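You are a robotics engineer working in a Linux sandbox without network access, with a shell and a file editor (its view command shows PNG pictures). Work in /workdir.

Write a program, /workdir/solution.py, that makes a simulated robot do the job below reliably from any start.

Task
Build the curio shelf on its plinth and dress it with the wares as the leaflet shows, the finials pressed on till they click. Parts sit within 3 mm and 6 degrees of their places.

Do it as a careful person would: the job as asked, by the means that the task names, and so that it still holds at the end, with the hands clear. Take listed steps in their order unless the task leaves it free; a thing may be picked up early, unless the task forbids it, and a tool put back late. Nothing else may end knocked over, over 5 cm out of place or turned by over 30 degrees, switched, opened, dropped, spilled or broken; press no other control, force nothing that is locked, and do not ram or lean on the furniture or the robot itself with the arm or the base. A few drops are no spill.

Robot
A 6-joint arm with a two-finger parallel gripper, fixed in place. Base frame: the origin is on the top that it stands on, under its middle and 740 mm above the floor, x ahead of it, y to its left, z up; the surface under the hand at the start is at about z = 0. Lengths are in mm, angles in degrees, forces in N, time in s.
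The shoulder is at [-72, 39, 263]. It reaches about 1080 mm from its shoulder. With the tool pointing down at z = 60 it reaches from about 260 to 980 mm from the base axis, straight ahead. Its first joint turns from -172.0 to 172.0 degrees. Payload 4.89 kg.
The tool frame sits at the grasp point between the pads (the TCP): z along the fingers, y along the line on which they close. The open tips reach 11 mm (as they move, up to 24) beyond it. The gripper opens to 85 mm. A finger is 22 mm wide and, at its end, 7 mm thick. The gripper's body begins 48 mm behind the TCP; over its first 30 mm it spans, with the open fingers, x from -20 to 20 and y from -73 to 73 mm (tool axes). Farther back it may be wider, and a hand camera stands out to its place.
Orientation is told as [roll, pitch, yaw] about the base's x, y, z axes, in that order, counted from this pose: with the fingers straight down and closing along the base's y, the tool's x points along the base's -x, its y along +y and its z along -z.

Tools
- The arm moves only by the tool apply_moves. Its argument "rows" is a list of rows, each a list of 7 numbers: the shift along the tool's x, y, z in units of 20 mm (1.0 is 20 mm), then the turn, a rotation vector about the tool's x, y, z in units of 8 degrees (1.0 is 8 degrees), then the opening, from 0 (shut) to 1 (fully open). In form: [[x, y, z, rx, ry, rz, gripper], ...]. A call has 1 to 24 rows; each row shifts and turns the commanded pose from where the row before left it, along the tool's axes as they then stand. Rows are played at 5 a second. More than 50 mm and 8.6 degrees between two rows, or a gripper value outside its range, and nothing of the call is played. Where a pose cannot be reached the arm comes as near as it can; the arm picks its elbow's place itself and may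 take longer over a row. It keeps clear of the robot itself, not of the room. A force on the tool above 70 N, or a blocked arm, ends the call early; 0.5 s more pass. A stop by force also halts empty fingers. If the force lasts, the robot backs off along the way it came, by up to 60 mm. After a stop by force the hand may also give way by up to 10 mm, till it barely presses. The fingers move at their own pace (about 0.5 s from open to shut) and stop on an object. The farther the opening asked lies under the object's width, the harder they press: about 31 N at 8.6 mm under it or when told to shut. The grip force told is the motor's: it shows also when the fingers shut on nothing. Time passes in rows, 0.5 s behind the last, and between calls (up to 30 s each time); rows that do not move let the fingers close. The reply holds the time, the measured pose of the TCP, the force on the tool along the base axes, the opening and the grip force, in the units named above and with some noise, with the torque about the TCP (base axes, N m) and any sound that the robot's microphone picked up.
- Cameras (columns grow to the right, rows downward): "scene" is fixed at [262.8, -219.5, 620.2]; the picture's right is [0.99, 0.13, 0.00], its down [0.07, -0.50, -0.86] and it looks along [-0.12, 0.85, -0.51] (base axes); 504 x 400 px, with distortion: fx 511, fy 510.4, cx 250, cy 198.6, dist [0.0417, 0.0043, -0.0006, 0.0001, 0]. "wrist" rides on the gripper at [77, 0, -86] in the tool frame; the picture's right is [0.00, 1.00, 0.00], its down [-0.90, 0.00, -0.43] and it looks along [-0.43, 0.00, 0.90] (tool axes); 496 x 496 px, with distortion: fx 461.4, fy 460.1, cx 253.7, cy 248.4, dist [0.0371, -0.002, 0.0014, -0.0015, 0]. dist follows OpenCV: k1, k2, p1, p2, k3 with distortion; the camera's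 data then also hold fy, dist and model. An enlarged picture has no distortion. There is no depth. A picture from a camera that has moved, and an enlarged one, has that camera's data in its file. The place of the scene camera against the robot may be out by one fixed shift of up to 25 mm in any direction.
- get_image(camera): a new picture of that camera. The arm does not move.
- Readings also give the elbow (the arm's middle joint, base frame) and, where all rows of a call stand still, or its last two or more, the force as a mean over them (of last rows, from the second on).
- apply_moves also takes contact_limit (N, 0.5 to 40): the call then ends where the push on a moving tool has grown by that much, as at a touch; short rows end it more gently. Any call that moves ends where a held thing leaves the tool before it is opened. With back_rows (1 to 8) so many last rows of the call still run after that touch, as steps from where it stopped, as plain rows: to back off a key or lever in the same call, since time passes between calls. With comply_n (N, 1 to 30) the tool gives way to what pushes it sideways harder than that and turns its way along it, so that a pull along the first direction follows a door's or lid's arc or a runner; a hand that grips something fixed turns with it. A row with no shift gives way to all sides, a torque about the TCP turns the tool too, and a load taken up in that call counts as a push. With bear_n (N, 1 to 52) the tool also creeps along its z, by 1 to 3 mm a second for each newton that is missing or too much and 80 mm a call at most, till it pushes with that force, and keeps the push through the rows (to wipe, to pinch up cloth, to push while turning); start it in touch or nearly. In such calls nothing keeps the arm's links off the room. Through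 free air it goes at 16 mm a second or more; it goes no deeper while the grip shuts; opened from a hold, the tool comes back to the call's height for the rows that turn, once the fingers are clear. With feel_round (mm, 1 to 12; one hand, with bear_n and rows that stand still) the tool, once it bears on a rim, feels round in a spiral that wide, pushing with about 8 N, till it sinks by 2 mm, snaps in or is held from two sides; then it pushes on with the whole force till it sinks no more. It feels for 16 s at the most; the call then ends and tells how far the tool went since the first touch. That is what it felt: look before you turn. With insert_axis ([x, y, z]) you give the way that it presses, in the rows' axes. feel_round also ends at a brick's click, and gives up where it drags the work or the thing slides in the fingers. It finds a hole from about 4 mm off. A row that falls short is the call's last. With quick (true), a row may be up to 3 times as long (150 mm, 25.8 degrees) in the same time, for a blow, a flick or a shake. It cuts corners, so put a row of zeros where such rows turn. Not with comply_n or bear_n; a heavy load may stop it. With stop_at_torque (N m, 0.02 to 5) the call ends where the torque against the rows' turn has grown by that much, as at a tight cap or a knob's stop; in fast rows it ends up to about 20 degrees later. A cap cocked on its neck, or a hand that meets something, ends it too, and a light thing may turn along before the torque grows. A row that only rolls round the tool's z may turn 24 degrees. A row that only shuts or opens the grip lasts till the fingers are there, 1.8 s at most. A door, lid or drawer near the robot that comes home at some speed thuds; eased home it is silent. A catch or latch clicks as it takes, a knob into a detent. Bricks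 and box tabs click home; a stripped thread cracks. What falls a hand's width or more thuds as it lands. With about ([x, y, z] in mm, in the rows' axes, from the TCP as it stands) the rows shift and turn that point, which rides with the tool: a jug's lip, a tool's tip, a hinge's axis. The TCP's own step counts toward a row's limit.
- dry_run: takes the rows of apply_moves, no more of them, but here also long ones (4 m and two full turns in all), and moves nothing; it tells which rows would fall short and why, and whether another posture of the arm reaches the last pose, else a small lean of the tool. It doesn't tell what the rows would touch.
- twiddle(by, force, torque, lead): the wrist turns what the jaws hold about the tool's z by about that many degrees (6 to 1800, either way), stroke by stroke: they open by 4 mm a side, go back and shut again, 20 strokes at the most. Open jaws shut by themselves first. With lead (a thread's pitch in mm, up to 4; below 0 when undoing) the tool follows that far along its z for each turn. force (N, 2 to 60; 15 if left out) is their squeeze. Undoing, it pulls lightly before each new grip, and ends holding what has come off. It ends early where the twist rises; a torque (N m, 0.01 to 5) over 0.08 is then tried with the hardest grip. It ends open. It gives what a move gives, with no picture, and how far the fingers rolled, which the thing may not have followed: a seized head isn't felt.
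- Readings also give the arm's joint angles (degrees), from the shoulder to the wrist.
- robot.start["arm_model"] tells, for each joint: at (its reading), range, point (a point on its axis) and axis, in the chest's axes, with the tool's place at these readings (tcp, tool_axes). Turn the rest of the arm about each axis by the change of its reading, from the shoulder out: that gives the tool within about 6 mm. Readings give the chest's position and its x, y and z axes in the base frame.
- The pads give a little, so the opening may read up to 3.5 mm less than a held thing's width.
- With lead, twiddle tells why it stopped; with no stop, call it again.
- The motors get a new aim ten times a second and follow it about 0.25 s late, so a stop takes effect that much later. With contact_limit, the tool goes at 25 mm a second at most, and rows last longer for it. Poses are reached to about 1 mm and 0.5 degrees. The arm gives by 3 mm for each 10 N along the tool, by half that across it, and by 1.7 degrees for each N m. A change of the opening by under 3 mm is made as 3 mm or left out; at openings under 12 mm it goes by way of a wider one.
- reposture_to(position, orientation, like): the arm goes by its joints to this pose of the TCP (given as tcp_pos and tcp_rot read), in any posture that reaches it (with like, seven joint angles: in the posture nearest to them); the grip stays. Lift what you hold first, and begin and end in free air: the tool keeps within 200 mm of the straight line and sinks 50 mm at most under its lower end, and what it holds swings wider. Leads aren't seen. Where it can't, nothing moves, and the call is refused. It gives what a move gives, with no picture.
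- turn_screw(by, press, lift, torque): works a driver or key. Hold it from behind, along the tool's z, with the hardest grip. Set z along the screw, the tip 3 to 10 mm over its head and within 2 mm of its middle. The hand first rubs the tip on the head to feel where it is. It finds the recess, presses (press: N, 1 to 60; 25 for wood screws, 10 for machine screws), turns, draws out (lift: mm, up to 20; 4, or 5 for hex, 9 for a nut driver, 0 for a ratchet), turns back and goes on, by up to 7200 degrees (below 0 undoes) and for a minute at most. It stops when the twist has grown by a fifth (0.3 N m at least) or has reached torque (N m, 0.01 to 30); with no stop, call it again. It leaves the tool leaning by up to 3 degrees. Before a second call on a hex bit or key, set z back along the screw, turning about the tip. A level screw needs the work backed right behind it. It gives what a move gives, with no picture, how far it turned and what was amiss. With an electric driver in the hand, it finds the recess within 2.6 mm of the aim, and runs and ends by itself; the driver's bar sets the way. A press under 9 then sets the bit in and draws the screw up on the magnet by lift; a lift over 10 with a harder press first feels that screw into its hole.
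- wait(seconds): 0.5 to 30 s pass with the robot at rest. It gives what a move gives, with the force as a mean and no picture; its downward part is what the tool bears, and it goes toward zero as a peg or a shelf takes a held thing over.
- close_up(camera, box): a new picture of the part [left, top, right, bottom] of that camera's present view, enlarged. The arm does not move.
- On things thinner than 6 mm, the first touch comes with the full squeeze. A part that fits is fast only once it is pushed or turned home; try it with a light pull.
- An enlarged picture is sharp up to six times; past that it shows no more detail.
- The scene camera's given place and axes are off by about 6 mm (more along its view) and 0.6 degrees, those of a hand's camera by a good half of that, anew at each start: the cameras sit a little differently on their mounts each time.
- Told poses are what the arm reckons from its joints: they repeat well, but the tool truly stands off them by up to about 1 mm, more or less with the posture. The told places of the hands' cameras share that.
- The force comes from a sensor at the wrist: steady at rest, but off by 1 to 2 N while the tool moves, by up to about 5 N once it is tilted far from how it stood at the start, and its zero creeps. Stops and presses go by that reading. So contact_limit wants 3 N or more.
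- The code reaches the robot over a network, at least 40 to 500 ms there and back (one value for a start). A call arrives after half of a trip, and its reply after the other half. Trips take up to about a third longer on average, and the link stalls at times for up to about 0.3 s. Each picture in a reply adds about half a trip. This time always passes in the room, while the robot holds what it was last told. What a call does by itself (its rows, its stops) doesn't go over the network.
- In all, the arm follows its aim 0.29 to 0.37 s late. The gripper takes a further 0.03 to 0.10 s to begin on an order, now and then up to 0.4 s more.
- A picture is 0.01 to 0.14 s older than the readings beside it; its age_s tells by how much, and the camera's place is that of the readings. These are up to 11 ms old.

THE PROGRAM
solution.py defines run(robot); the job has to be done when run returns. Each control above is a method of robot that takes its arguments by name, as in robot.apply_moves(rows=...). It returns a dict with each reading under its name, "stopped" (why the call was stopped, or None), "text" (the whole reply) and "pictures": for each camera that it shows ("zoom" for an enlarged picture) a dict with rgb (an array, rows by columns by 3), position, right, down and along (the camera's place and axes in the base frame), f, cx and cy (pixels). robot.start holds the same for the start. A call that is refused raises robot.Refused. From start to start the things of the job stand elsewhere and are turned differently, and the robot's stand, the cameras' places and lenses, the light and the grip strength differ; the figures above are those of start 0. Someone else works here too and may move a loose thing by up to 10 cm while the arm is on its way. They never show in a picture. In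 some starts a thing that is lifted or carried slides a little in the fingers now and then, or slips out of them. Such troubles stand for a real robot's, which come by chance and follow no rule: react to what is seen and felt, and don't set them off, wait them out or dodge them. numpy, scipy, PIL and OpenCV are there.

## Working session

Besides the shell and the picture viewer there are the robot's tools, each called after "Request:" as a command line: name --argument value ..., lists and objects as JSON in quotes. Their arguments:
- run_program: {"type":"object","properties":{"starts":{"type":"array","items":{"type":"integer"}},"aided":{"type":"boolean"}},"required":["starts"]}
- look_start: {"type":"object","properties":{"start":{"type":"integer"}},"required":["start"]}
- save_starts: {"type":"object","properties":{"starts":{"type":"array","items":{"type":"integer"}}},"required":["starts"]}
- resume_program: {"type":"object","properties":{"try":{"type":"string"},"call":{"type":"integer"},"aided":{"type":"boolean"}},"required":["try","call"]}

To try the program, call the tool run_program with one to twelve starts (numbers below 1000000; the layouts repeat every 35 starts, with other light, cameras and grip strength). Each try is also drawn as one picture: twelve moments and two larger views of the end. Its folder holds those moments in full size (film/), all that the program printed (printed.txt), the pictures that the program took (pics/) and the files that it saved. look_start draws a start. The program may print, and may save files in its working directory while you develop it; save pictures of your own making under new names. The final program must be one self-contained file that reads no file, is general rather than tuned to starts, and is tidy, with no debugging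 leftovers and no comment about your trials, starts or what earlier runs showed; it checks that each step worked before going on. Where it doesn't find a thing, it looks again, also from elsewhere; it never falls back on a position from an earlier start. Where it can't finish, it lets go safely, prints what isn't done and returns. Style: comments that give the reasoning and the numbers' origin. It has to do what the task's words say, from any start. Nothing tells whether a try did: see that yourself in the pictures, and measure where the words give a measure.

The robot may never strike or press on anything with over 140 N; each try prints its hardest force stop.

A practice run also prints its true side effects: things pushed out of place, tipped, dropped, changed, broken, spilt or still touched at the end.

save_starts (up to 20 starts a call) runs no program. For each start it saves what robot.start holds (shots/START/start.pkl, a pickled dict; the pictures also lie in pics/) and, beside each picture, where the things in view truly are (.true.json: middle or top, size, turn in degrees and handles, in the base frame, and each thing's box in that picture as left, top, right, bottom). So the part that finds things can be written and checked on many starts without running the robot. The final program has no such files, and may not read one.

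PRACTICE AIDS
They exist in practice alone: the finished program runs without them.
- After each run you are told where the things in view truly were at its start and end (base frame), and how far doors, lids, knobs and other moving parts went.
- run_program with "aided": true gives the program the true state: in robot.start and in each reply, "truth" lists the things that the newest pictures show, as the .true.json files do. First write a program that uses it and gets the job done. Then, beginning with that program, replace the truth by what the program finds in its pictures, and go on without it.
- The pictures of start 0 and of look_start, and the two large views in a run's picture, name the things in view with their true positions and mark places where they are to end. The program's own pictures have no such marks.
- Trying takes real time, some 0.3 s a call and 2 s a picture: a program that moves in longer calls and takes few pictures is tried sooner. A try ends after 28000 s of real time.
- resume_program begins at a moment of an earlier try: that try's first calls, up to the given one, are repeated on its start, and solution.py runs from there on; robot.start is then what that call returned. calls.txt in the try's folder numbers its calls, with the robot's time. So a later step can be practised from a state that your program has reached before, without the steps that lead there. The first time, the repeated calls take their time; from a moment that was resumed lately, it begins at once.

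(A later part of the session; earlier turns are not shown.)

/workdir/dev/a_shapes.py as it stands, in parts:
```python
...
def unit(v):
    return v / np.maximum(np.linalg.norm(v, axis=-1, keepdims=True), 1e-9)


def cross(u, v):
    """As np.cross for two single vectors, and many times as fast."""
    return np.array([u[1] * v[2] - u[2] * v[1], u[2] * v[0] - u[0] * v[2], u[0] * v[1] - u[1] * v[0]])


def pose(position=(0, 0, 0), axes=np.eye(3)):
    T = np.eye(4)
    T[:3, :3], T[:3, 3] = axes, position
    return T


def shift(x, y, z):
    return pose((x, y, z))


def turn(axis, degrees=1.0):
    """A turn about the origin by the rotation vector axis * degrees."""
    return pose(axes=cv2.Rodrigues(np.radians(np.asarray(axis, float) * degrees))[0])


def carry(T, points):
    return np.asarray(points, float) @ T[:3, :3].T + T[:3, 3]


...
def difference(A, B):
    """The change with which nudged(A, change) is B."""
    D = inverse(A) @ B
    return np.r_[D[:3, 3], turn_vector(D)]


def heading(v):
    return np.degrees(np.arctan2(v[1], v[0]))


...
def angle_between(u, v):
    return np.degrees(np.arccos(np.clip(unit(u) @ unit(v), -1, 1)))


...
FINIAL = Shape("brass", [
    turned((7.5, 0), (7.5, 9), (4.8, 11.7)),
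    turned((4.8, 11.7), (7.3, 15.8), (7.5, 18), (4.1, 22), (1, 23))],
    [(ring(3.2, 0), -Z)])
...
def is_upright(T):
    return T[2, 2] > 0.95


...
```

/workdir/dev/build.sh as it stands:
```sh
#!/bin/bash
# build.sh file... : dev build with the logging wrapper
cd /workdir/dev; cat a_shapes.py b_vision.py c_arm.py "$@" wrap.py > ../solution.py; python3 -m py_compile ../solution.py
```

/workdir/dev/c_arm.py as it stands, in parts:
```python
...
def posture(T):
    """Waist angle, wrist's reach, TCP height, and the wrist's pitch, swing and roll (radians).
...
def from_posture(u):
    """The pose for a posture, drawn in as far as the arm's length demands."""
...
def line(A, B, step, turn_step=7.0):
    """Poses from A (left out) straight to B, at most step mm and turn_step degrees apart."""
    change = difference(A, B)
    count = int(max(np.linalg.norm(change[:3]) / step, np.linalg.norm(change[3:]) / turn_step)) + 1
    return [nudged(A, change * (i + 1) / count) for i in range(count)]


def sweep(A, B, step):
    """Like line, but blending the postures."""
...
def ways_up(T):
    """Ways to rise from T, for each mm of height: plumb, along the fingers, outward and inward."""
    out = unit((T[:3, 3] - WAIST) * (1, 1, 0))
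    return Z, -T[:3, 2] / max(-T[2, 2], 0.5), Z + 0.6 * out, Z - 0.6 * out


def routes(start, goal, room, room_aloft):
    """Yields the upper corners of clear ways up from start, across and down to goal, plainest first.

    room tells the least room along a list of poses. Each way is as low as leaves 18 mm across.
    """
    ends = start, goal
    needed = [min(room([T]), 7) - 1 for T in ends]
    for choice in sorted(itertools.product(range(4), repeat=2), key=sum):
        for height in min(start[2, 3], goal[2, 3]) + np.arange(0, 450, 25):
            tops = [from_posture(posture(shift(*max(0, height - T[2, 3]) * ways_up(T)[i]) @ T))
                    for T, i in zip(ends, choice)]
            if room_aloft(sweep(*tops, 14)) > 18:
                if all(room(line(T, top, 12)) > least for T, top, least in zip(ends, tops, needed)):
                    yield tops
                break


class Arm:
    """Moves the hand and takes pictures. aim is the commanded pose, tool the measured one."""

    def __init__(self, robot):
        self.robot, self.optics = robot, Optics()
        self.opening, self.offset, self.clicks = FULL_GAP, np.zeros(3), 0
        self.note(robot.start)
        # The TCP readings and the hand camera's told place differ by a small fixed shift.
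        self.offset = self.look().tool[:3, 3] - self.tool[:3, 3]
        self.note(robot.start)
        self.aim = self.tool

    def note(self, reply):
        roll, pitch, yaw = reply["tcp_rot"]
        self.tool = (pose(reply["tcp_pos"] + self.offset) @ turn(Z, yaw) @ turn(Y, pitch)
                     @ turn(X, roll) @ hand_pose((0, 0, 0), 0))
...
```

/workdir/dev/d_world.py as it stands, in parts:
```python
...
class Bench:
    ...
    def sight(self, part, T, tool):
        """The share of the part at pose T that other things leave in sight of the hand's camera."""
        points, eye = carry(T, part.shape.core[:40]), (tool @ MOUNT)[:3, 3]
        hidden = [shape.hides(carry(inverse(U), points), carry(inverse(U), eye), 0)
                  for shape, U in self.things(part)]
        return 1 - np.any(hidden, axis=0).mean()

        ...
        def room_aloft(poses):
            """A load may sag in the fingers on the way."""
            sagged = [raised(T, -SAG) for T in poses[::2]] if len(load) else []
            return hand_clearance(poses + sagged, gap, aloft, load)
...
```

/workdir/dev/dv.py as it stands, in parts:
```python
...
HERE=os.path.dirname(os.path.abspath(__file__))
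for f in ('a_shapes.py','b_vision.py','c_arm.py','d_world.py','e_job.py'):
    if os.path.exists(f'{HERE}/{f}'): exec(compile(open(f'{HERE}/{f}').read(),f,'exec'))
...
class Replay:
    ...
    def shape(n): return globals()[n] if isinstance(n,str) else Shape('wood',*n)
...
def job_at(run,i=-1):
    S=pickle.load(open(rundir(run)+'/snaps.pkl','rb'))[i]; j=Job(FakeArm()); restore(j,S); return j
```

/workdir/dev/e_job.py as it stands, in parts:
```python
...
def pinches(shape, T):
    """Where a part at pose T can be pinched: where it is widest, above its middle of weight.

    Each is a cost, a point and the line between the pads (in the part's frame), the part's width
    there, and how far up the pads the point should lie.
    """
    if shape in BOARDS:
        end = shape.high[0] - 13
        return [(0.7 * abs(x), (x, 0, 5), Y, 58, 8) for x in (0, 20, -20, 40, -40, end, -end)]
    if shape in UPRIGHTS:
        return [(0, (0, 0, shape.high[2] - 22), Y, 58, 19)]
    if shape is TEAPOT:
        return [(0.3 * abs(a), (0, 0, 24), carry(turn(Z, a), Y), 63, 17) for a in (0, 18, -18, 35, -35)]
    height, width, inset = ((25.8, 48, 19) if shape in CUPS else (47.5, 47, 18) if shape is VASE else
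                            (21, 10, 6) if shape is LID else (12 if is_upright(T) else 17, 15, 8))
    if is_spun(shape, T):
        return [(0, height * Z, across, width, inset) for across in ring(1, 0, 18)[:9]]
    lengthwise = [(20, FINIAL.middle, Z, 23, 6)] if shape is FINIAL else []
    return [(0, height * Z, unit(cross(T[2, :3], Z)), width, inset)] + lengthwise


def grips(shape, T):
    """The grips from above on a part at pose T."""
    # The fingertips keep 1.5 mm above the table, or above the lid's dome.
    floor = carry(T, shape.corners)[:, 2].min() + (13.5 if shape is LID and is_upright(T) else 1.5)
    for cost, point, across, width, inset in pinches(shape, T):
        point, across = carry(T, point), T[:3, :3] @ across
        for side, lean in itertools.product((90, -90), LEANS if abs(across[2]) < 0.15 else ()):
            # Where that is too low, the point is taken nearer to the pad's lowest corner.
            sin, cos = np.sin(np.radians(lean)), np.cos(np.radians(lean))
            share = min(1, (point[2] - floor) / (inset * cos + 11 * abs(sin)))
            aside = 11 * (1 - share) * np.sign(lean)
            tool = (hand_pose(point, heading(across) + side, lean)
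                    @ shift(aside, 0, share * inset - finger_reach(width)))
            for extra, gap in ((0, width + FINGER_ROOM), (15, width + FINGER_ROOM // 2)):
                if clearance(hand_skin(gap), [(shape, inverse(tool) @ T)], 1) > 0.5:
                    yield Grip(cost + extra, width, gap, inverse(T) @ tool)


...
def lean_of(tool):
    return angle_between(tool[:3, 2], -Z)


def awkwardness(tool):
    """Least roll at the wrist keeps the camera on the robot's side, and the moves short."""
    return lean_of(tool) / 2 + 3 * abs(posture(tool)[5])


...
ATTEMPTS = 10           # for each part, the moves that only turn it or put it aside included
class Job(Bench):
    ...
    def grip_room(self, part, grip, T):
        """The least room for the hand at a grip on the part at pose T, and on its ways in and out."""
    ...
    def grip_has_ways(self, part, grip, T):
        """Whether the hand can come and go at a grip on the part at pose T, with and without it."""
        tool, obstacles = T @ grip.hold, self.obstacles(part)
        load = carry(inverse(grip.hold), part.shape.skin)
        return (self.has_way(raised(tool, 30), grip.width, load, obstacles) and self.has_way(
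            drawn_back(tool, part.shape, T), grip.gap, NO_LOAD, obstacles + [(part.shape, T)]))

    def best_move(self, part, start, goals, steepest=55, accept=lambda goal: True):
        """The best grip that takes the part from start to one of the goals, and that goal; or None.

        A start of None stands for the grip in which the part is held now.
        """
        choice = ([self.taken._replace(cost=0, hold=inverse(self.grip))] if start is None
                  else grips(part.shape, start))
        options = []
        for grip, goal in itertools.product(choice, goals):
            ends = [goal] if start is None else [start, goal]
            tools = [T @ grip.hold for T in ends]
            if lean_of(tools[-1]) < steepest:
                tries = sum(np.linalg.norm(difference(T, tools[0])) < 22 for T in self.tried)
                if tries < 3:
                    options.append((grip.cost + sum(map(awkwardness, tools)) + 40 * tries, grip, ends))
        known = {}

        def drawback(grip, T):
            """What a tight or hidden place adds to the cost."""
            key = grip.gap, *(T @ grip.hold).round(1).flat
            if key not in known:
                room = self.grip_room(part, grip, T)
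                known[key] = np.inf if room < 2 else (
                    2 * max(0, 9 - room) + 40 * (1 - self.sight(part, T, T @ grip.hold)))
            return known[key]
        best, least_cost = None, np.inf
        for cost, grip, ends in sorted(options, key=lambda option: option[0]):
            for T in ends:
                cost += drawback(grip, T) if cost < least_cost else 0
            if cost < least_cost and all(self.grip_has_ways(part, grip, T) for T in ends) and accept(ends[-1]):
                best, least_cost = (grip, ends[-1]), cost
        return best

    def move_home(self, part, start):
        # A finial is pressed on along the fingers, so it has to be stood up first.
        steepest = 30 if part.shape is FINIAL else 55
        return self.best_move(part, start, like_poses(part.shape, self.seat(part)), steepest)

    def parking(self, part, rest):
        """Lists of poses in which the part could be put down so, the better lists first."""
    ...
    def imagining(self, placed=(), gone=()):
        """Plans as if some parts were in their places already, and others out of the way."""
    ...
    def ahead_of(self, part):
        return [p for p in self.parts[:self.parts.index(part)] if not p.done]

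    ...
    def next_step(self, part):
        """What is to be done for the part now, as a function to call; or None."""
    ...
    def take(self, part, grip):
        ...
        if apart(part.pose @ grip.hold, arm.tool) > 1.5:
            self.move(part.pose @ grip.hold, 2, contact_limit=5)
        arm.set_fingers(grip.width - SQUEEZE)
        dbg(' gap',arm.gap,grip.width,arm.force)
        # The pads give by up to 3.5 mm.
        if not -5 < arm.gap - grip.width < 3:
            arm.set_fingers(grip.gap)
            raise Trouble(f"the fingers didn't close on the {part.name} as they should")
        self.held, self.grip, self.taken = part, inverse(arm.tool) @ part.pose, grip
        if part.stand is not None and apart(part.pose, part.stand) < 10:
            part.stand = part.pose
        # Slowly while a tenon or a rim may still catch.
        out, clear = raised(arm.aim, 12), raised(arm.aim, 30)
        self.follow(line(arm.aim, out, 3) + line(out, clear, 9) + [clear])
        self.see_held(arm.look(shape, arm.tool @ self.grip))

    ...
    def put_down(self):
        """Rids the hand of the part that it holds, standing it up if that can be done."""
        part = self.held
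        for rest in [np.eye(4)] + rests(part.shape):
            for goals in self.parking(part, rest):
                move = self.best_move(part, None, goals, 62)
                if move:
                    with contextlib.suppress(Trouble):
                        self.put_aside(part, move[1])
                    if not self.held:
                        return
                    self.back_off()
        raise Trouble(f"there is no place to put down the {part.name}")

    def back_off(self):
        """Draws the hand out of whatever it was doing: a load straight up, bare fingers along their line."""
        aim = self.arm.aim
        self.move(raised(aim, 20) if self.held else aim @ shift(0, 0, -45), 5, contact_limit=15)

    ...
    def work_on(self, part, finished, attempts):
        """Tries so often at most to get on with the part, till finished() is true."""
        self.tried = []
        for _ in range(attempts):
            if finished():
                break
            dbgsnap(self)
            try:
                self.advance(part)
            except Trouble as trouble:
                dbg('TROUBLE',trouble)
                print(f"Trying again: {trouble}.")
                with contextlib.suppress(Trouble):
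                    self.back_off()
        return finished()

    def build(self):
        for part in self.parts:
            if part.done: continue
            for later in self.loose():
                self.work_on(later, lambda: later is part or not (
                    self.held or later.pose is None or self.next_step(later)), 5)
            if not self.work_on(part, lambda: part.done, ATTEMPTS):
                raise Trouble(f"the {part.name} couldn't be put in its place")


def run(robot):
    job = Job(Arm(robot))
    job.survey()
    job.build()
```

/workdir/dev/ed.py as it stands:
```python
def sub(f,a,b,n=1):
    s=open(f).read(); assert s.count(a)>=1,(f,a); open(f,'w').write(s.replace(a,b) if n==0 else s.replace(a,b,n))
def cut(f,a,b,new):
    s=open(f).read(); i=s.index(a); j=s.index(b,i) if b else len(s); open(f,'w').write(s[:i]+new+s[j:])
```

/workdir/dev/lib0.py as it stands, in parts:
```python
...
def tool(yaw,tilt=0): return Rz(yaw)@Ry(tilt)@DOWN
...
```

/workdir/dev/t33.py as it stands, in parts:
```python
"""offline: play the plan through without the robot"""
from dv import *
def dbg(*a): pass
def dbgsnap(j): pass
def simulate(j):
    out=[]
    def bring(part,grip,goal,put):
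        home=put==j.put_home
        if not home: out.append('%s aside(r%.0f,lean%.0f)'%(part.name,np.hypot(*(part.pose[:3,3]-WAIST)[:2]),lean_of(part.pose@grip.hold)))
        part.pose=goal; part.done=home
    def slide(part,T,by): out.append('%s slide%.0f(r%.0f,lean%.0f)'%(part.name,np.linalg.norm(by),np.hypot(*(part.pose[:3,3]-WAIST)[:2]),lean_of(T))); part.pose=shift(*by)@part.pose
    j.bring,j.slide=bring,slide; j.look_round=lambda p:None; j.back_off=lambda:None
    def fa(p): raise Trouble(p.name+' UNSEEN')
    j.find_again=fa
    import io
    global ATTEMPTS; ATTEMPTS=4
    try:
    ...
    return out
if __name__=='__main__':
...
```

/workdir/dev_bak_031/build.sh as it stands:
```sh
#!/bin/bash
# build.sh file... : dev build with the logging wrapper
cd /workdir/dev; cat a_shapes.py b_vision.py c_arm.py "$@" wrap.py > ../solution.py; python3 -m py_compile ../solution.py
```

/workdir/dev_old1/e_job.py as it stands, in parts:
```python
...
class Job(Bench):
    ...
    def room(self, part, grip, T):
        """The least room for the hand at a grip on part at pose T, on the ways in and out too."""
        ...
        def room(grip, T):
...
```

View /workdir/v/a.png

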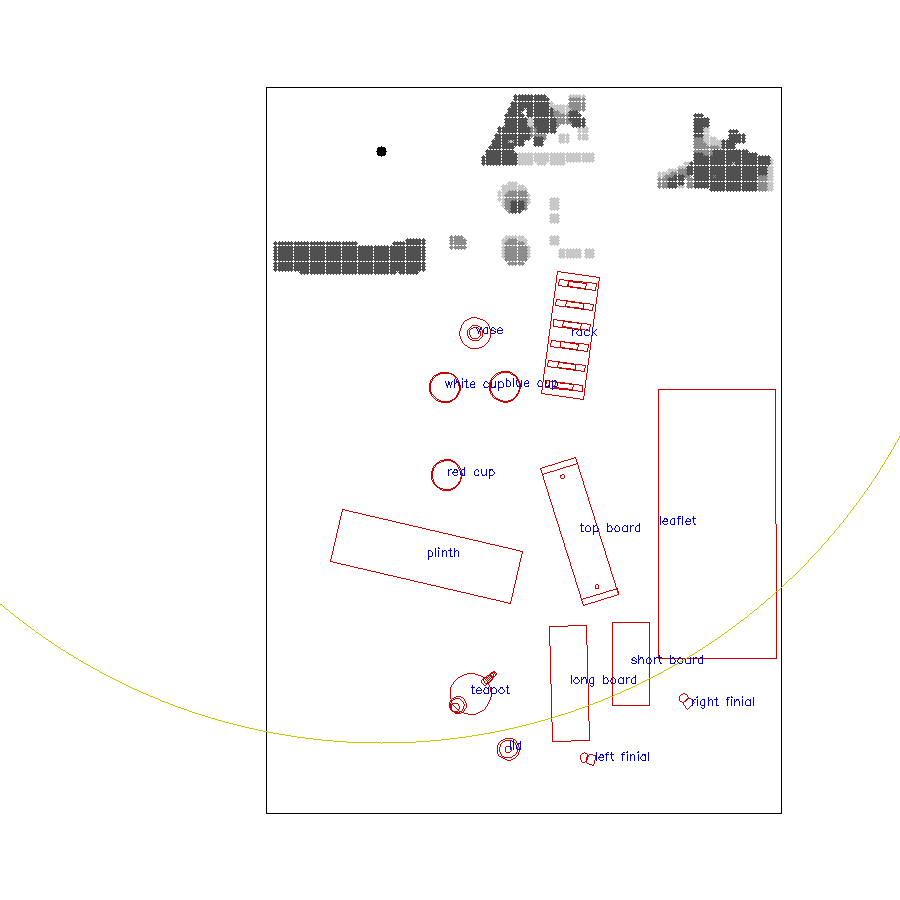

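```bash
cd /workdir/dev; export OMP_NUM_THREADS=1 OPENBLAS_NUM_THREADS=1; python3 - <<'E'
from ed import *
cut('c_arm.py','''    ends = start, goal
    needed''','class Arm','''    ends = start, goal

    @functools.cache
    def top(end, *rise):
        return from_posture(posture(shift(*rise) @ ends[end]))

    @functools.cache
    def leads_up(end, *rise):
        return room(line(ends[end], top(end, *rise), 12)) > min(room([ends[end]]), 7) - 1

    @functools.cache
    def leads_across(a, b):
        return room_aloft(sweep(top(*a), top(*b), 14)) > 18

    for choice in sorted(itertools.product(range(4), repeat=2), key=sum):
        for height in min(start[2, 3], goal[2, 3]) + np.arange(0, 450, 25):
            a, b = ((end, *max(0, height - T[2, 3]) * ways_up(T)[choice[end]])
                    for end, T in enumerate(ends))
            if leads_across(a, a) and leads_across(b, b):
                if not (leads_up(*a) and leads_up(*b)):
                    break
                if leads_across(a, b):
                    yield top(*a), top(*b)
                    break


''')
cut('e_job.py','''    lengthwise = [(20''','def grips(','''    level = unit(cross(T[2, :3], Z))
    found = [(0, height * Z, level, width, inset)]
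    if shape is FINIAL:     # also end to end, or askew: the pads then turn it their way
        found += [(20, shape.middle, carry(turn(T[2, :3], a), level), 23 if 45 < a < 135 else 15, 6)
                  for a in (30, 60, 90, 120, 150)]
    return found


def squared(shape, T, tool):
    """The pose of a part at T once the pads have shut on it."""
    if shape is not FINIAL or is_upright(T):
        return T
    middle, askew = pose(carry(T, shape.middle)), heading(T[:3, 2]) - heading(tool[:3, 1])
    return middle @ turn(Z, 45 - (askew + 45) % 90) @ inverse(middle) @ T


''')
sub('e_job.py','''        found += [(20, shape.middle, carry(turn(T[2, :3], a), level), 23 if 45 < a < 135 else 15, 6)
                  for a in (30, 60, 90, 120, 150)]''','''        found += [(cost, shape.middle, carry(turn(T[2, :3], a), level), width, 6)
                  for cost, a, width in ((20, 90, 23), (40, 28, 15), (40, -28, 15))]''')
sub('e_job.py',"part, inverse(arm.tool) @ part.pose, grip\n","part, inverse(arm.tool) @ squared(shape, part.pose, arm.tool), grip\n")
sub('e_job.py',"        self.held, self.grip, self.taken = part, inverse(arm.tool) @ squared(shape, part.pose, arm.tool), grip\n","        self.held, self.taken = part, grip\n        self.grip = inverse(arm.tool) @ squared(shape, part.pose, arm.tool)\n")
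E
(timeout 400 python3 t33.py 032_start11 032_start14  &  timeout 400 python3 t33.py 031_start2 032_start10; wait)
```

```text
031_start2 78s ['left finial aside(r1009,lean36)', 'right finial aside(r992,lean24)', 'left finial aside(r560,lean36)', 'right finial aside(r500,lean52)']
032_start10 47s ['left finial aside(r774,lean0)', 'left finial aside(r680,lean45)', 'right finial aside(r931,lean12)', 'right finial aside(r680,lean36)']
032_start11 210s ['right finial aside(r668,lean0)', 'short board slide70(r987,lean24)', 'left finial aside(r878,lean0)', 'left finial aside(r380,lean45)', 'right finial aside(r560,lean36)']
032_start14 58s ['left finial aside(r574,lean36)', 'right finial aside(r672,lean12)', 'right finial aside(r470,lean36)']
```

```bash
cd /workdir/dev; export OMP_NUM_THREADS=1 OPENBLAS_NUM_THREADS=1; cat > t41.py <<'E'
from t33 import *
j=job_at(sys.argv[1],0)
ns=j.next_step
def timed(p):
    t=time.time(); r=ns(p); t=time.time()-t
    if t>1.5: print(sum(q.done for q in j.parts),p.name,'%.1f'%t,r and r.func.__name__,flush=True)
    return r
j.next_step=timed; simulate(j)
E
timeout 500 python3 t41.py 032_start11
```

```text
(no output)
```

```bash
cd /workdir/dev; export OMP_NUM_THREADS=1 OPENBLAS_NUM_THREADS=1; sed -i 's/flush=True)/flush=True,file=sys.stderr)/' t41.py; timeout 500 python3 t41.py 032_start11 2>&1
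```

```text
0 short board 9.0 None
0 short board 8.6 None
0 right finial 3.8 bring
0 right finial 3.8 bring
1 short board 9.0 None
1 short board 8.9 None
2 short board 8.6 None
2 short board 8.5 None
3 short board 8.7 None
3 short board 8.8 None
4 short board 8.8 None
4 short board 8.8 None
5 short board 9.5 None
5 short board 9.5 None
6 short board 4.4 slide
6 short board 4.2 slide
13 left finial 42.8 bring
13 left finial 2.1 bring
13 left finial 1.7 bring
14 right finial 2.1 bring
14 right finial 1.6 bring
```

```bash
cd /workdir/dev; export OMP_NUM_THREADS=1 OPENBLAS_NUM_THREADS=1; python3 - <<'E'
from ed import *
cut('e_job.py','''        choice = ([self.taken''','    def move_home','''        choice = ([self.taken._replace(cost=0, hold=inverse(self.grip))] if start is None
                  else list(grips(part.shape, start)))
        places = [*goals, start]

        @functools.cache
        def drawback(g, p):
            """What a tight or hidden place adds to the cost."""
            room = self.grip_room(part, choice[g], places[p])
            return np.inf if room < 2 else 2 * max(0, 9 - room) + 40 * (
                1 - self.sight(part, places[p], places[p] @ choice[g].hold))

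        @functools.cache
        def has_ways(g, p):
            return self.grip_has_ways(part, choice[g], places[p])

        options = []
        for g, grip in enumerate(choice):
            cost = grip.cost
            if start is not None:
                tool = start @ grip.hold
                tries = sum(np.linalg.norm(difference(T, tool)) < 22 for T in self.tried)
                cost += awkwardness(tool) + 40 * tries if tries < 3 else np.inf
            options += [(cost + awkwardness(goal @ grip.hold), g, p) for p, goal in enumerate(goals)
                        if lean_of(goal @ grip.hold) < steepest]
        best, least_cost = None, np.inf
        for cost, g, p in sorted(options):
            ends = [p] if start is None else [-1, p]
            for end in ends:
                cost += drawback(g, end) if cost < least_cost else 0
            if cost < least_cost and all(has_ways(g, end) for end in ends) and accept(goals[p]):
                best, least_cost = (choice[g], goals[p]), cost
        return best

''')
cut('e_job.py','''        for _ in range(attempts):
            if finished():
                break''','''            dbgsnap''','''        for _ in range(attempts):
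            if finished():
                return
''')
sub('e_job.py','''                    self.back_off()
        return finished()
''','''                    self.back_off()
''')
sub('e_job.py','''            if not self.work_on(part, lambda: part.done, ATTEMPTS):
''','''            self.work_on(part, lambda: part.done, ATTEMPTS)
            if not part.done:
''')
E
timeout 500 python3 t41.py 032_start11 2>&1; ./build.sh d_world.py e_job.py
```

```text
0 short board 11.9 None
0 right finial 11.4 bring
0 right finial 11.2 bring
1 short board 10.4 None
2 short board 8.6 None
3 short board 8.1 None
4 short board 8.9 None
5 short board 12.1 None
6 short board 4.6 slide
6 short board 6.2 slide
7 white cup 3.1 bring
11 blue cup 1.7 bring
13 left finial 38.7 bring
13 left finial 9.1 bring
13 left finial 6.4 bring
14 right finial 11.2 bring
14 right finial 9.2 bring
16 lid 2.4 bring
```

```bash
cd /workdir/dev; export OMP_NUM_THREADS=1 OPENBLAS_NUM_THREADS=1; cat > t39.py <<'E'
from dv import *
import cProfile,pstats
j=job_at('032_start11',0); p=j.parts[13]
def go():
  with j.imagining(j.ahead_of(p)): print(j.next_step(p))
cProfile.run('go()','/tmp/p'); pstats.Stats('/tmp/p').sort_stats('cumtime').print_stats(22)
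E
timeout 300 python3 t39.py | cut -c1-120 | tail -25
```

```text
   ncalls  tottime  percall  cumtime  percall filename:lineno(function)
        1    0.000    0.000   22.237   22.237 {built-in method builtins.exec}
        1    0.000    0.000   22.237   22.237 <string>:1(<module>)
        1    0.000    0.000   22.237   22.237 /workdir/dev/t39.py:4(go)
        1    0.000    0.000   22.236   22.236 e_job.py:262(next_step)
      8/1    0.003    0.000   22.051   22.051 e_job.py:180(move_aside)
     46/7    0.242    0.005   21.723    3.103 e_job.py:130(best_move)
      8/7    0.000    0.000   19.048    2.721 e_job.py:186(leads_on)
     3291    0.007    0.000   13.064    0.004 e_job.py:139(drawback)
     3291    0.030    0.000   12.838    0.004 e_job.py:114(grip_room)
        9    0.001    0.000   10.858    1.206 e_job.py:168(move_home)
     3105    0.722    0.000    9.381    0.003 c_arm.py:118(hand_clearance)
    31391    1.559    0.000    7.987    0.000 c_arm.py:56(arm_at)
    23974    0.745    0.000    4.169    0.000 c_arm.py:107(clearance)
160906/116011    0.045    0.000    3.888    0.000 {built-in method builtins.min}
    18456    0.025    0.000    3.853    0.000 e_job.py:120(<genexpr>)
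   367651    2.965    0.000    3.676    0.000 c_arm.py:101(box_distances)
   118746    0.128    0.000    3.089    0.000 e_job.py:76(lean_of)
   118746    0.496    0.000    2.961    0.000 a_shapes.py:79(angle_between)
   293004    0.816    0.000    2.382    0.000 a_shapes.py:27(unit)
    55283    1.058    0.000    2.291    0.000 c_arm.py:30(posture)
     1821    0.002    0.000    1.943    0.001 {built-in method builtins.all}
```

```bash
cd /workdir/dev; python3 - <<'E'
from ed import *
sub('e_job.py',"return angle_between(tool[:3, 2], -Z)","return np.degrees(np.arccos(min(-tool[2, 2], 1)))")
E
./build.sh d_world.py e_job.py
```

```text
(no output)
```

Request:
run_program --starts '[6,9,11,12,2,8,15,14]' --aided true

```text
start 6: the program ran to its end; ended at 1063 s after 732 calls; force stops 0; side effects: none; picture: runs/033_start6/film.png
truly, at the start (base frame, mm): shelf plinth middle [143.0, -651.0, 11.0], turned 159.0 degrees; medium upright middle [375.0, -301.0, 48.0], turned -102.0 degrees; medium upright middle [361.0, -364.0, 48.0], turned -102.0 degrees; tallest upright middle [388.0, -239.0, 73.0], turned -102.0 degrees; short upright middle [355.0, -395.0, 38.0], turned -102.0 degrees; tall upright middle [381.0, -270.0, 63.0], turned -102.0 degrees; short upright middle [368.0, -332.0, 38.0], turned -102.0 degrees; long shelf board middle [347.0, -853.0, 5.0], turned -85.0 degrees; short shelf board middle [556.0, -830.0, 5.0], turned -16.0 degrees; top shelf board middle [385.0, -562.0, 9.0], turned -92.0 degrees; show cup middle [263.0, -403.0, 14.0], turned 15.0 degrees; show cup middle [265.0, -499.0, 14.0], turned 31.0 degrees; bud vase middle [206.0, -292.0, 40.0], turned 122.0 degrees; show teapot middle [232.0, -812.0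, 25.0], turned -168.0 degrees; show teapot lid middle [177.0, -523.0, 14.0], turned 99.0 degrees; brass finial middle [169.0, -976.0, 8.0], turned 158.0 degrees
truly, at the end (base frame, mm): shelf plinth middle [143.0, -651.0, 11.0], turned 159.0 degrees; medium upright middle [256.0, -694.0, 52.0], turned 160.0 degrees; medium upright middle [144.0, -651.0, 52.0], turned -21.0 degrees; tallest upright middle [398.0, -240.0, 78.0], turned -102.0 degrees; short upright middle [355.0, -395.0, 38.0], turned -102.0 degrees; tall upright middle [381.0, -270.0, 63.0], turned -102.0 degrees; short upright middle [368.0, -332.0, 38.0], turned -102.0 degrees; long shelf board middle [347.0, -853.0, 5.0], turned -85.0 degrees; short shelf board middle [520.0, -820.0, 5.0], turned -19.0 degrees; top shelf board middle [385.0, -562.0, 9.0], turned -92.0 degrees; show cup middle [97.0, -456.0, 14.0], turned -33.0 degrees; show cup middle [263.0, -403.0, 14.0], turned 15.0 degrees; show cup middle [265.0, -499.0, 14.0], turned 31.0 degrees; bud vase middle [206.0, -292.0, 40.0], turned 122.0 degrees; show teapot middle [232.0, -812.0, 25.0], turned -168.0 degrees; show teapot lid middle [177.0, -523.0, 14.0], turned 99.0 degrees
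Trying again: the tallest upright slipped out of the fingers.
Trying again: the tallest upright is not to be seen.
Trying again: the tallest upright is not to be seen.
Trying again: the tallest upright is not to be seen.
Trying again: the tallest upright is not to be seen.
Trying again: the tallest upright is not to be seen.
Trying again: the tallest upright is not to be seen.
Trying again: the tallest upright is not to be seen.
Trying again: the tallest upright is not to be seen.
Trying again: the tallest upright is not to be seen.
File "solution.py", line 2063, in run | job.build() | File "solution.py", line 2057, in build | raise Trouble(f"the {part.name} couldn't be put in its place") | <run_path>.Trouble: the tallest upright couldn't be put in its place | 
calls 733 real 615 cpu 115

start 9: the program ran to its end; ended at 1601 s after 1110 calls; force stops 0; side effects: none; picture: runs/033_start9/film.png
truly, at the start (base frame, mm): shelf plinth middle [270.0, -604.0, 11.0], turned -100.0 degrees; medium upright middle [393.0, -309.0, 48.0], turned -95.0 degrees; medium upright middle [388.0, -373.0, 48.0], turned -95.0 degrees; short upright middle [385.0, -405.0, 38.0], turned -95.0 degrees; tall upright middle [396.0, -277.0, 63.0], turned -95.0 degrees; short upright middle [391.0, -341.0, 38.0], turned -95.0 degrees; long shelf board middle [498.0, -898.0, 5.0], turned -8.0 degrees; short shelf board middle [316.0, -951.0, 5.0], turned -166.0 degrees; top shelf board middle [407.0, -682.0, 9.0], turned -89.0 degrees; show cup middle [70.0, -482.0, 14.0], turned -6.0 degrees; show cup middle [142.0, -278.0, 14.0], turned 19.0 degrees; show cup middle [223.0, -372.0, 14.0], turned -118.0 degrees; bud vase middle [243.0, -227.0, 40.0], turned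 28.0 degrees; show teapot middle [126.0, -714.0, 25.0], turned -15.0 degrees; show teapot lid middle [207.0, -823.0, 14.0], turned -118.0 degrees; brass finial middle [281.0, -855.0, 8.0], turned -91.0 degrees
truly, at the end (base frame, mm): shelf plinth middle [270.0, -604.0, 11.0], turned -100.0 degrees; medium upright middle [290.0, -486.0, 52.0], turned 80.0 degrees; medium upright middle [270.0, -604.0, 52.0], turned -100.0 degrees; tallest upright middle [249.0, -722.0, 77.0], turned -100.0 degrees; short upright middle [261.0, -655.0, 162.0], turned -99.0 degrees; tall upright middle [285.0, -513.0, 137.0], turned -99.0 degrees; short upright middle [266.0, -628.0, 112.0], turned -100.0 degrees; long shelf board middle [278.0, -557.0, 87.0], turned -100.0 degrees; short shelf board middle [258.0, -676.0, 137.0], turned -100.0 degrees; top shelf board middle [273.0, -584.0, 191.0], turned 80.0 degrees; show cup middle [281.0, -545.0, 33.0], turned 14.0 degrees; show cup middle [277.0, -562.0, 103.0], turned -19.0 degrees; show cup middle [255.0, -690.0, 153.0], turned 43.0 degrees; bud vase middle [260.0, -664.0, 59.0], turned -180.0 degrees; show teapot middle [274.0, -577.0, 214.0], turned -100.0 degrees; show teapot lid middle [273.0, -583.0, 243.0], turned -137.0 degrees
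Trying again: the top board slipped out of the fingers.
Trying again: the left finial isn't between the fingers.
Trying again: the right finial slipped out of the fingers.
Trying again: the right finial didn't click.
Trying again: the right finial didn't click.
Trying again: the right finial didn't click.
Trying again: the right finial didn't click.
calls 1111 real 1149 cpu 145

start 11: the program ran to its end; ended at 1237 s after 767 calls; force stops 0; side effects: none; picture: runs/033_start11/film.png
truly, at the start (base frame, mm): shelf plinth middle [260.0, -580.0, 11.0], turned -90.0 degrees; medium upright middle [384.0, -337.0, 48.0], turned -82.0 degrees; medium upright middle [394.0, -400.0, 48.0], turned -82.0 degrees; tallest upright middle [375.0, -274.0, 73.0], turned -82.0 degrees; short upright middle [398.0, -432.0, 38.0], turned -82.0 degrees; tall upright middle [380.0, -305.0, 63.0], turned -82.0 degrees; short upright middle [389.0, -369.0, 38.0], turned -82.0 degrees; long shelf board middle [389.0, -835.0, 5.0], turned -87.0 degrees; short shelf board middle [521.0, -873.0, 5.0], turned 66.0 degrees; top shelf board middle [389.0, -603.0, 9.0], turned -91.0 degrees; show cup middle [72.0, -599.0, 14.0], turned 141.0 degrees; show cup middle [495.0, -275.0, 14.0], turned 103.0 degrees; show cup middle [140.0, -516.0, 14.0], turned -121.0 degrees; bud vase middle [276.0, -344.0, 40.0], turned -14.0 degrees; show teapot middle [64.0, -811.0, 25.0], turned 10.0 degrees; show teapot lid middle [201.0, -901.0, 14.0], turned -65.0 degrees
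truly, at the end (base frame, mm): shelf plinth middle [260.0, -580.0, 11.0], turned -90.0 degrees; medium upright middle [260.0, -460.0, 52.0], turned 90.0 degrees; medium upright middle [261.0, -580.0, 52.0], turned -90.0 degrees; tallest upright middle [261.0, -700.0, 77.0], turned -90.0 degrees; short upright middle [261.0, -632.0, 162.0], turned -90.0 degrees; tall upright middle [260.0, -488.0, 137.0], turned -90.0 degrees; short upright middle [261.0, -604.0, 112.0], turned -90.0 degrees; long shelf board middle [261.0, -532.0, 87.0], turned -90.0 degrees; short shelf board middle [261.0, -653.0, 137.0], turned -90.0 degrees; top shelf board middle [261.0, -560.0, 191.0], turned -90.0 degrees; show cup middle [261.0, -521.0, 33.0], turned 171.0 degrees; show cup middle [261.0, -536.0, 103.0], turned -125.0 degrees; show cup middle [262.0, -668.0, 153.0], turned -132.0 degrees; bud vase middle [260.0, -643.0, 59.0], turned -17.0 degrees; show teapot middle [261.0, -553.0, 214.0], turned -90.0 degrees; show teapot lid middle [260.0, -560.0, 243.0], turned -47.0 degrees
calls 768 real 933 cpu 227

start 12: the program ran to its end; ended at 1302 s after 966 calls; force stops 0; side effects: none; picture: runs/033_start12/film.png
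truly, at the start (base frame, mm): shelf plinth middle [255.0, -613.0, 11.0], turned -96.0 degrees; medium upright middle [404.0, -309.0, 48.0], turned -78.0 degrees; medium upright middle [418.0, -371.0, 48.0], turned -78.0 degrees; tallest upright middle [391.0, -246.0, 73.0], turned -78.0 degrees; short upright middle [424.0, -403.0, 38.0], turned -78.0 degrees; tall upright middle [398.0, -277.0, 63.0], turned -78.0 degrees; short upright middle [411.0, -340.0, 38.0], turned -78.0 degrees; long shelf board middle [270.0, -823.0, 5.0], turned -172.0 degrees; short shelf board middle [511.0, -862.0, 5.0], turned 7.0 degrees; top shelf board middle [379.0, -593.0, 9.0], turned -102.0 degrees; show cup middle [125.0, -490.0, 14.0], turned -29.0 degrees; show cup middle [119.0, -577.0, 14.0], turned -109.0 degrees; show cup middle [191.0, -411.0, 14.0], turned -99.0 degrees; bud vase middle [239.0, -330.0, 40.0], turned 2.0 degrees; show teapot middle [100.0, -679.0, 25.0], turned -32.0 degrees; show teapot lid middle [69.0, -774.0, 14.0], turned -27.0 degrees
truly, at the end (base frame, mm): shelf plinth middle [255.0, -613.0, 11.0], turned -96.0 degrees; tallest upright middle [243.0, -732.0, 77.0], turned -96.0 degrees; short upright middle [251.0, -665.0, 162.0], turned -95.0 degrees; tall upright middle [264.0, -521.0, 137.0], turned -95.0 degrees; long shelf board middle [260.0, -565.0, 87.0], turned -95.0 degrees; short shelf board middle [248.0, -686.0, 137.0], turned -96.0 degrees; top shelf board middle [257.0, -593.0, 191.0], turned -95.0 degrees; show cup middle [248.0, -699.0, 153.0], turned 69.0 degrees; show teapot middle [258.0, -586.0, 214.0], turned -96.0 degrees; show teapot lid middle [259.0, -594.0, 243.0], turned -20.0 degrees; brass finial middle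 [249.0, -682.0, 204.0], turned 174.0 degrees; brass finial middle [265.0, -503.0, 204.0], turned -74.0 degrees; curio shelf leaflet middle [586.0, -555.0, 135.0], turned -89.0 degrees
Trying again: the right finial didn't click.
Trying again: the right finial didn't click.
Trying again: the right finial didn't click.
calls 967 real 973 cpu 123

start 2: the program ran to its end; ended at 1190 s after 921 calls; force stops 0; side effects: none; picture: runs/033_start2/film.png
truly, at the start (base frame, mm): shelf plinth middle [131.0, -632.0, 11.0], turned 167.0 degrees; medium upright middle [358.0, -271.0, 48.0], turned -97.0 degrees; medium upright middle [350.0, -334.0, 48.0], turned -97.0 degrees; tallest upright middle [366.0, -207.0, 73.0], turned -97.0 degrees; short upright middle [346.0, -366.0, 38.0], turned -97.0 degrees; tall upright middle [362.0, -239.0, 63.0], turned -97.0 degrees; short upright middle [354.0, -303.0, 38.0], turned -97.0 degrees; long shelf board middle [354.0, -831.0, 5.0], turned -89.0 degrees; short shelf board middle [450.0, -800.0, 5.0], turned -90.0 degrees; top shelf board middle [370.0, -594.0, 9.0], turned -73.0 degrees; show cup middle [162.0, -505.0, 14.0], turned 49.0 degrees; show cup middle [159.0, -368.0, 14.0], turned -140.0 degrees; show cup middle [253.0, -367.0, 14.0], turned 28.0 degrees; bud vase middle [207.0, -284.0, 40.0], turned 124.0 degrees; show teapot middle [204.0, -842.0, 25.0], turned -139.0 degrees; show teapot lid middle [258.0, -932.0, 14.0], turned 13.0 degrees
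truly, at the end (base frame, mm): shelf plinth middle [131.0, -632.0, 11.0], turned 167.0 degrees; medium upright middle [248.0, -660.0, 52.0], turned 168.0 degrees; medium upright middle [130.0, -632.0, 52.0], turned -13.0 degrees; tallest upright middle [14.0, -604.0, 77.0], turned 167.0 degrees; short upright middle [346.0, -366.0, 38.0], turned -97.0 degrees; tall upright middle [362.0, -239.0, 63.0], turned -97.0 degrees; long shelf board middle [354.0, -831.0, 5.0], turned -89.0 degrees; short shelf board middle [450.0, -800.0, 5.0], turned -90.0 degrees; top shelf board middle [370.0, -594.0, 9.0], turned -73.0 degrees; show cup middle [188.0, -646.0, 33.0], turned 95.0 degrees; show cup middle [159.0, -368.0, 14.0], turned -140.0 degrees; show cup middle [253.0, -367.0, 14.0], turned 28.0 degrees; bud vase middle [248.0, -549.0, 21.0], turned 98.0 degrees; show teapot middle [204.0, -842.0, 25.0], turned -139.0 degrees; show teapot lid middle [258.0, -932.0, 14.0], turned 13.0 degrees; brass finial middle [487.0, -238.0, 8.0], turned 135.0 degrees
Trying again: the vase slipped out of the fingers.
Trying again: the vase is not to be seen.
Trying again: the vase is not to be seen.
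Trying again: the vase is not to be seen.
Trying again: the vase is not to be seen.
Trying again: the vase is not to be seen.
Trying again: the vase is not to be seen.
Trying again: the vase is not to be seen.
Trying again: the vase is not to be seen.
Trying again: the vase is not to be seen.
File "solution.py", line 2063, in run | job.build() | File "solution.py", line 2057, in build | raise Trouble(f"the {part.name} couldn't be put in its place") | <run_path>.Trouble: the vase couldn't be put in its place | 
calls 922 real 779 cpu 135

start 8: the program ran to its end; ended at 1526 s after 878 calls; force stops 0; side effects: none; picture: runs/033_start8/film.png
truly, at the start (base frame, mm): shelf plinth middle [248.0, 598.0, 11.0], turned 46.0 degrees; medium upright middle [-41.0, 529.0, 48.0], turned 26.0 degrees; medium upright middle [16.0, 556.0, 48.0], turned 26.0 degrees; tallest upright middle [-99.0, 501.0, 73.0], turned 26.0 degrees; short upright middle [45.0, 570.0, 38.0], turned 26.0 degrees; tall upright middle [-70.0, 515.0, 63.0], turned 26.0 degrees; short upright middle [-12.0, 543.0, 38.0], turned 26.0 degrees; long shelf board middle [357.0, 866.0, 5.0], turned 46.0 degrees; short shelf board middle [247.0, 884.0, 5.0], turned 45.0 degrees; top shelf board middle [136.0, 710.0, 9.0], turned 45.0 degrees; show cup middle [292.0, 417.0, 14.0], turned -34.0 degrees; show cup middle [136.0, 285.0, 14.0], turned -140.0 degrees; show cup middle [62.0, 431.0, 14.0], turned -140.0 degrees; bud vase middle [199.0, 398.0, 40.0], turned 114.0 degrees; show teapot middle [433.0, 778.0, 25.0], turned -104.0 degrees; show teapot lid middle [405.0, 627.0, 14.0], turned 59.0 degrees
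truly, at the end (base frame, mm): shelf plinth middle [248.0, 598.0, 11.0], turned 46.0 degrees; medium upright middle [164.0, 512.0, 52.0], turned -134.0 degrees; medium upright middle [248.0, 598.0, 52.0], turned 46.0 degrees; tallest upright middle [331.0, 684.0, 77.0], turned 46.0 degrees; short upright middle [283.0, 635.0, 162.0], turned 46.0 degrees; tall upright middle [183.0, 531.0, 137.0], turned 46.0 degrees; short upright middle [264.0, 615.0, 112.0], turned 46.0 degrees; long shelf board middle [214.0, 563.0, 87.0], turned 46.0 degrees; short shelf board middle [298.0, 650.0, 137.0], turned 46.0 degrees; top shelf board middle [233.0, 583.0, 191.0], turned 46.0 degrees; show cup middle [217.0, 566.0, 103.0], turned -114.0 degrees; show cup middle [309.0, 661.0, 153.0], turned -156.0 degrees; bud vase middle [292.0, 642.0, 59.0], turned 123.0 degrees; show teapot middle [229.0, 578.0, 214.0], turned 45.0 degrees; show teapot lid middle [233.0, 583.0, 243.0], turned 8.0 degrees; brass finial middle [171.0, 518.0, 204.0], turned -8.0 degrees
Trying again: the right finial didn't click.
Trying again: the right finial didn't click.
calls 879 real 1031 cpu 121

start 15: the program ran to its end; ended at 1198 s after 716 calls; force stops 0; side effects: none; picture: runs/033_start15/film.png
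truly, at the start (base frame, mm): shelf plinth middle [528.0, -139.0, 11.0], turned -50.0 degrees; medium upright middle [368.0, 99.0, 48.0], turned -27.0 degrees; medium upright middle [425.0, 70.0, 48.0], turned -27.0 degrees; tallest upright middle [311.0, 129.0, 73.0], turned -27.0 degrees; short upright middle [453.0, 55.0, 38.0], turned -27.0 degrees; tall upright middle [339.0, 114.0, 63.0], turned -27.0 degrees; short upright middle [396.0, 85.0, 38.0], turned -27.0 degrees; long shelf board middle [770.0, -304.0, 5.0], turned -61.0 degrees; short shelf board middle [850.0, -169.0, 5.0], turned 30.0 degrees; top shelf board middle [620.0, -76.0, 9.0], turned -40.0 degrees; show cup middle [330.0, -158.0, 14.0], turned 15.0 degrees; show cup middle [342.0, -11.0, 14.0], turned 132.0 degrees; show cup middle [492.0, -240.0, 14.0], turned -45.0 degrees; bud vase middle [404.0, -237.0, 40.0], turned -141.0 degrees; show teapot middle [582.0, -375.0, 25.0], turned -120.0 degrees; show teapot lid middle [727.0, -473.0, 14.0], turned -111.0 degrees
truly, at the end (base frame, mm): shelf plinth middle [528.0, -139.0, 11.0], turned -50.0 degrees; medium upright middle [452.0, -46.0, 52.0], turned 130.0 degrees; medium upright middle [528.0, -139.0, 52.0], turned -50.0 degrees; tallest upright middle [605.0, -231.0, 77.0], turned -50.0 degrees; short upright middle [562.0, -178.0, 162.0], turned -50.0 degrees; tall upright middle [470.0, -68.0, 137.0], turned -50.0 degrees; short upright middle [544.0, -157.0, 112.0], turned -50.0 degrees; long shelf board middle [498.0, -102.0, 87.0], turned -50.0 degrees; short shelf board middle [575.0, -194.0, 137.0], turned -50.0 degrees; top shelf board middle [516.0, -122.0, 191.0], turned -50.0 degrees; show cup middle [490.0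, -92.0, 33.0], turned 44.0 degrees; show cup middle [502.0, -105.0, 103.0], turned 138.0 degrees; show cup middle [585.0, -207.0, 153.0], turned -93.0 degrees; bud vase middle [569.0, -187.0, 59.0], turned -126.0 degrees; show teapot middle [512.0, -117.0, 214.0], turned -51.0 degrees; show teapot lid middle [516.0, -122.0, 243.0], turned -97.0 degrees
calls 717 real 821 cpu 124

start 14: the program ran to its end; ended at 674 s after 411 calls; force stops 0; side effects: none; picture: runs/033_start14/film.png
truly, at the start (base frame, mm): shelf plinth middle [140.0, -652.0, 11.0], turned 8.0 degrees; medium upright middle [326.0, -280.0, 48.0], turned -86.0 degrees; medium upright middle [330.0, -343.0, 48.0], turned -86.0 degrees; tallest upright middle [321.0, -216.0, 73.0], turned -86.0 degrees; short upright middle [332.0, -375.0, 38.0], turned -86.0 degrees; tall upright middle [323.0, -248.0, 63.0], turned -86.0 degrees; short upright middle [328.0, -312.0, 38.0], turned -86.0 degrees; long shelf board middle [354.0, -765.0, 5.0], turned -87.0 degrees; short shelf board middle [463.0, -865.0, 5.0], turned 111.0 degrees; top shelf board middle [405.0, -542.0, 9.0], turned -90.0 degrees; show cup middle [146.0, -534.0, 14.0], turned -90.0 degrees; show cup middle [21.0, -409.0, 14.0], turned 66.0 degrees; show cup middle [266.0, -504.0, 14.0], turned 171.0 degrees; bud vase middle [196.0, -307.0, 40.0], turned -118.0 degrees; show teapot middle [251.0, -761.0, 25.0], turned 179.0 degrees; show teapot lid middle [99.0, -830.0, 14.0], turned -146.0 degrees
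truly, at the end (base frame, mm): shelf plinth middle [140.0, -652.0, 11.0], turned 8.0 degrees; medium upright middle [21.0, -669.0, 52.0], turned 8.0 degrees; medium upright middle [139.0, -652.0, 52.0], turned -172.0 degrees; short upright middle [332.0, -375.0, 38.0], turned -86.0 degrees; tall upright middle [48.0, -665.0, 137.0], turned -172.0 degrees; short upright middle [328.0, -312.0, 38.0], turned -86.0 degrees; long shelf board middle [92.0, -659.0, 87.0], turned 8.0 degrees; short shelf board middle [463.0, -865.0, 5.0], turned 111.0 degrees; top shelf board middle [405.0, -542.0, 9.0], turned -90.0 degrees; show cup middle [79.0, -661.0, 33.0], turned -142.0 degrees; show cup middle [21.0, -409.0, 14.0], turned 66.0 degrees; show teapot middle [251.0, -761.0, 25.0], turned 179.0 degrees; show teapot lid middle [99.0, -830.0, 14.0], turned -146.0 degrees; upright holder middle [327.0, -296.0, 9.0], turned -86.0 degrees; sample caddy lid middle [270.0, -25.0, 9.0], turned 90.0 degrees
Trying again: the white cup isn't between the fingers.
Trying again: the white cup isn't between the fingers.
Trying again: the white cup isn't between the fingers.
Trying again: the white cup isn't between the fingers.
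Trying again: the white cup isn't between the fingers.
Trying again: the white cup isn't between the fingers.
Trying again: the white cup isn't between the fingers.
Trying again: the white cup isn't between the fingers.
Trying again: the white cup isn't between the fingers.
Trying again: the white cup isn't between the fingers.
File "solution.py", line 2063, in run | job.build() | File "solution.py", line 2057, in build | raise Trouble(f"the {part.name} couldn't be put in its place") | <run_path>.Trouble: the white cup couldn't be put in its place | 
calls 412 real 449 cpu 67
```

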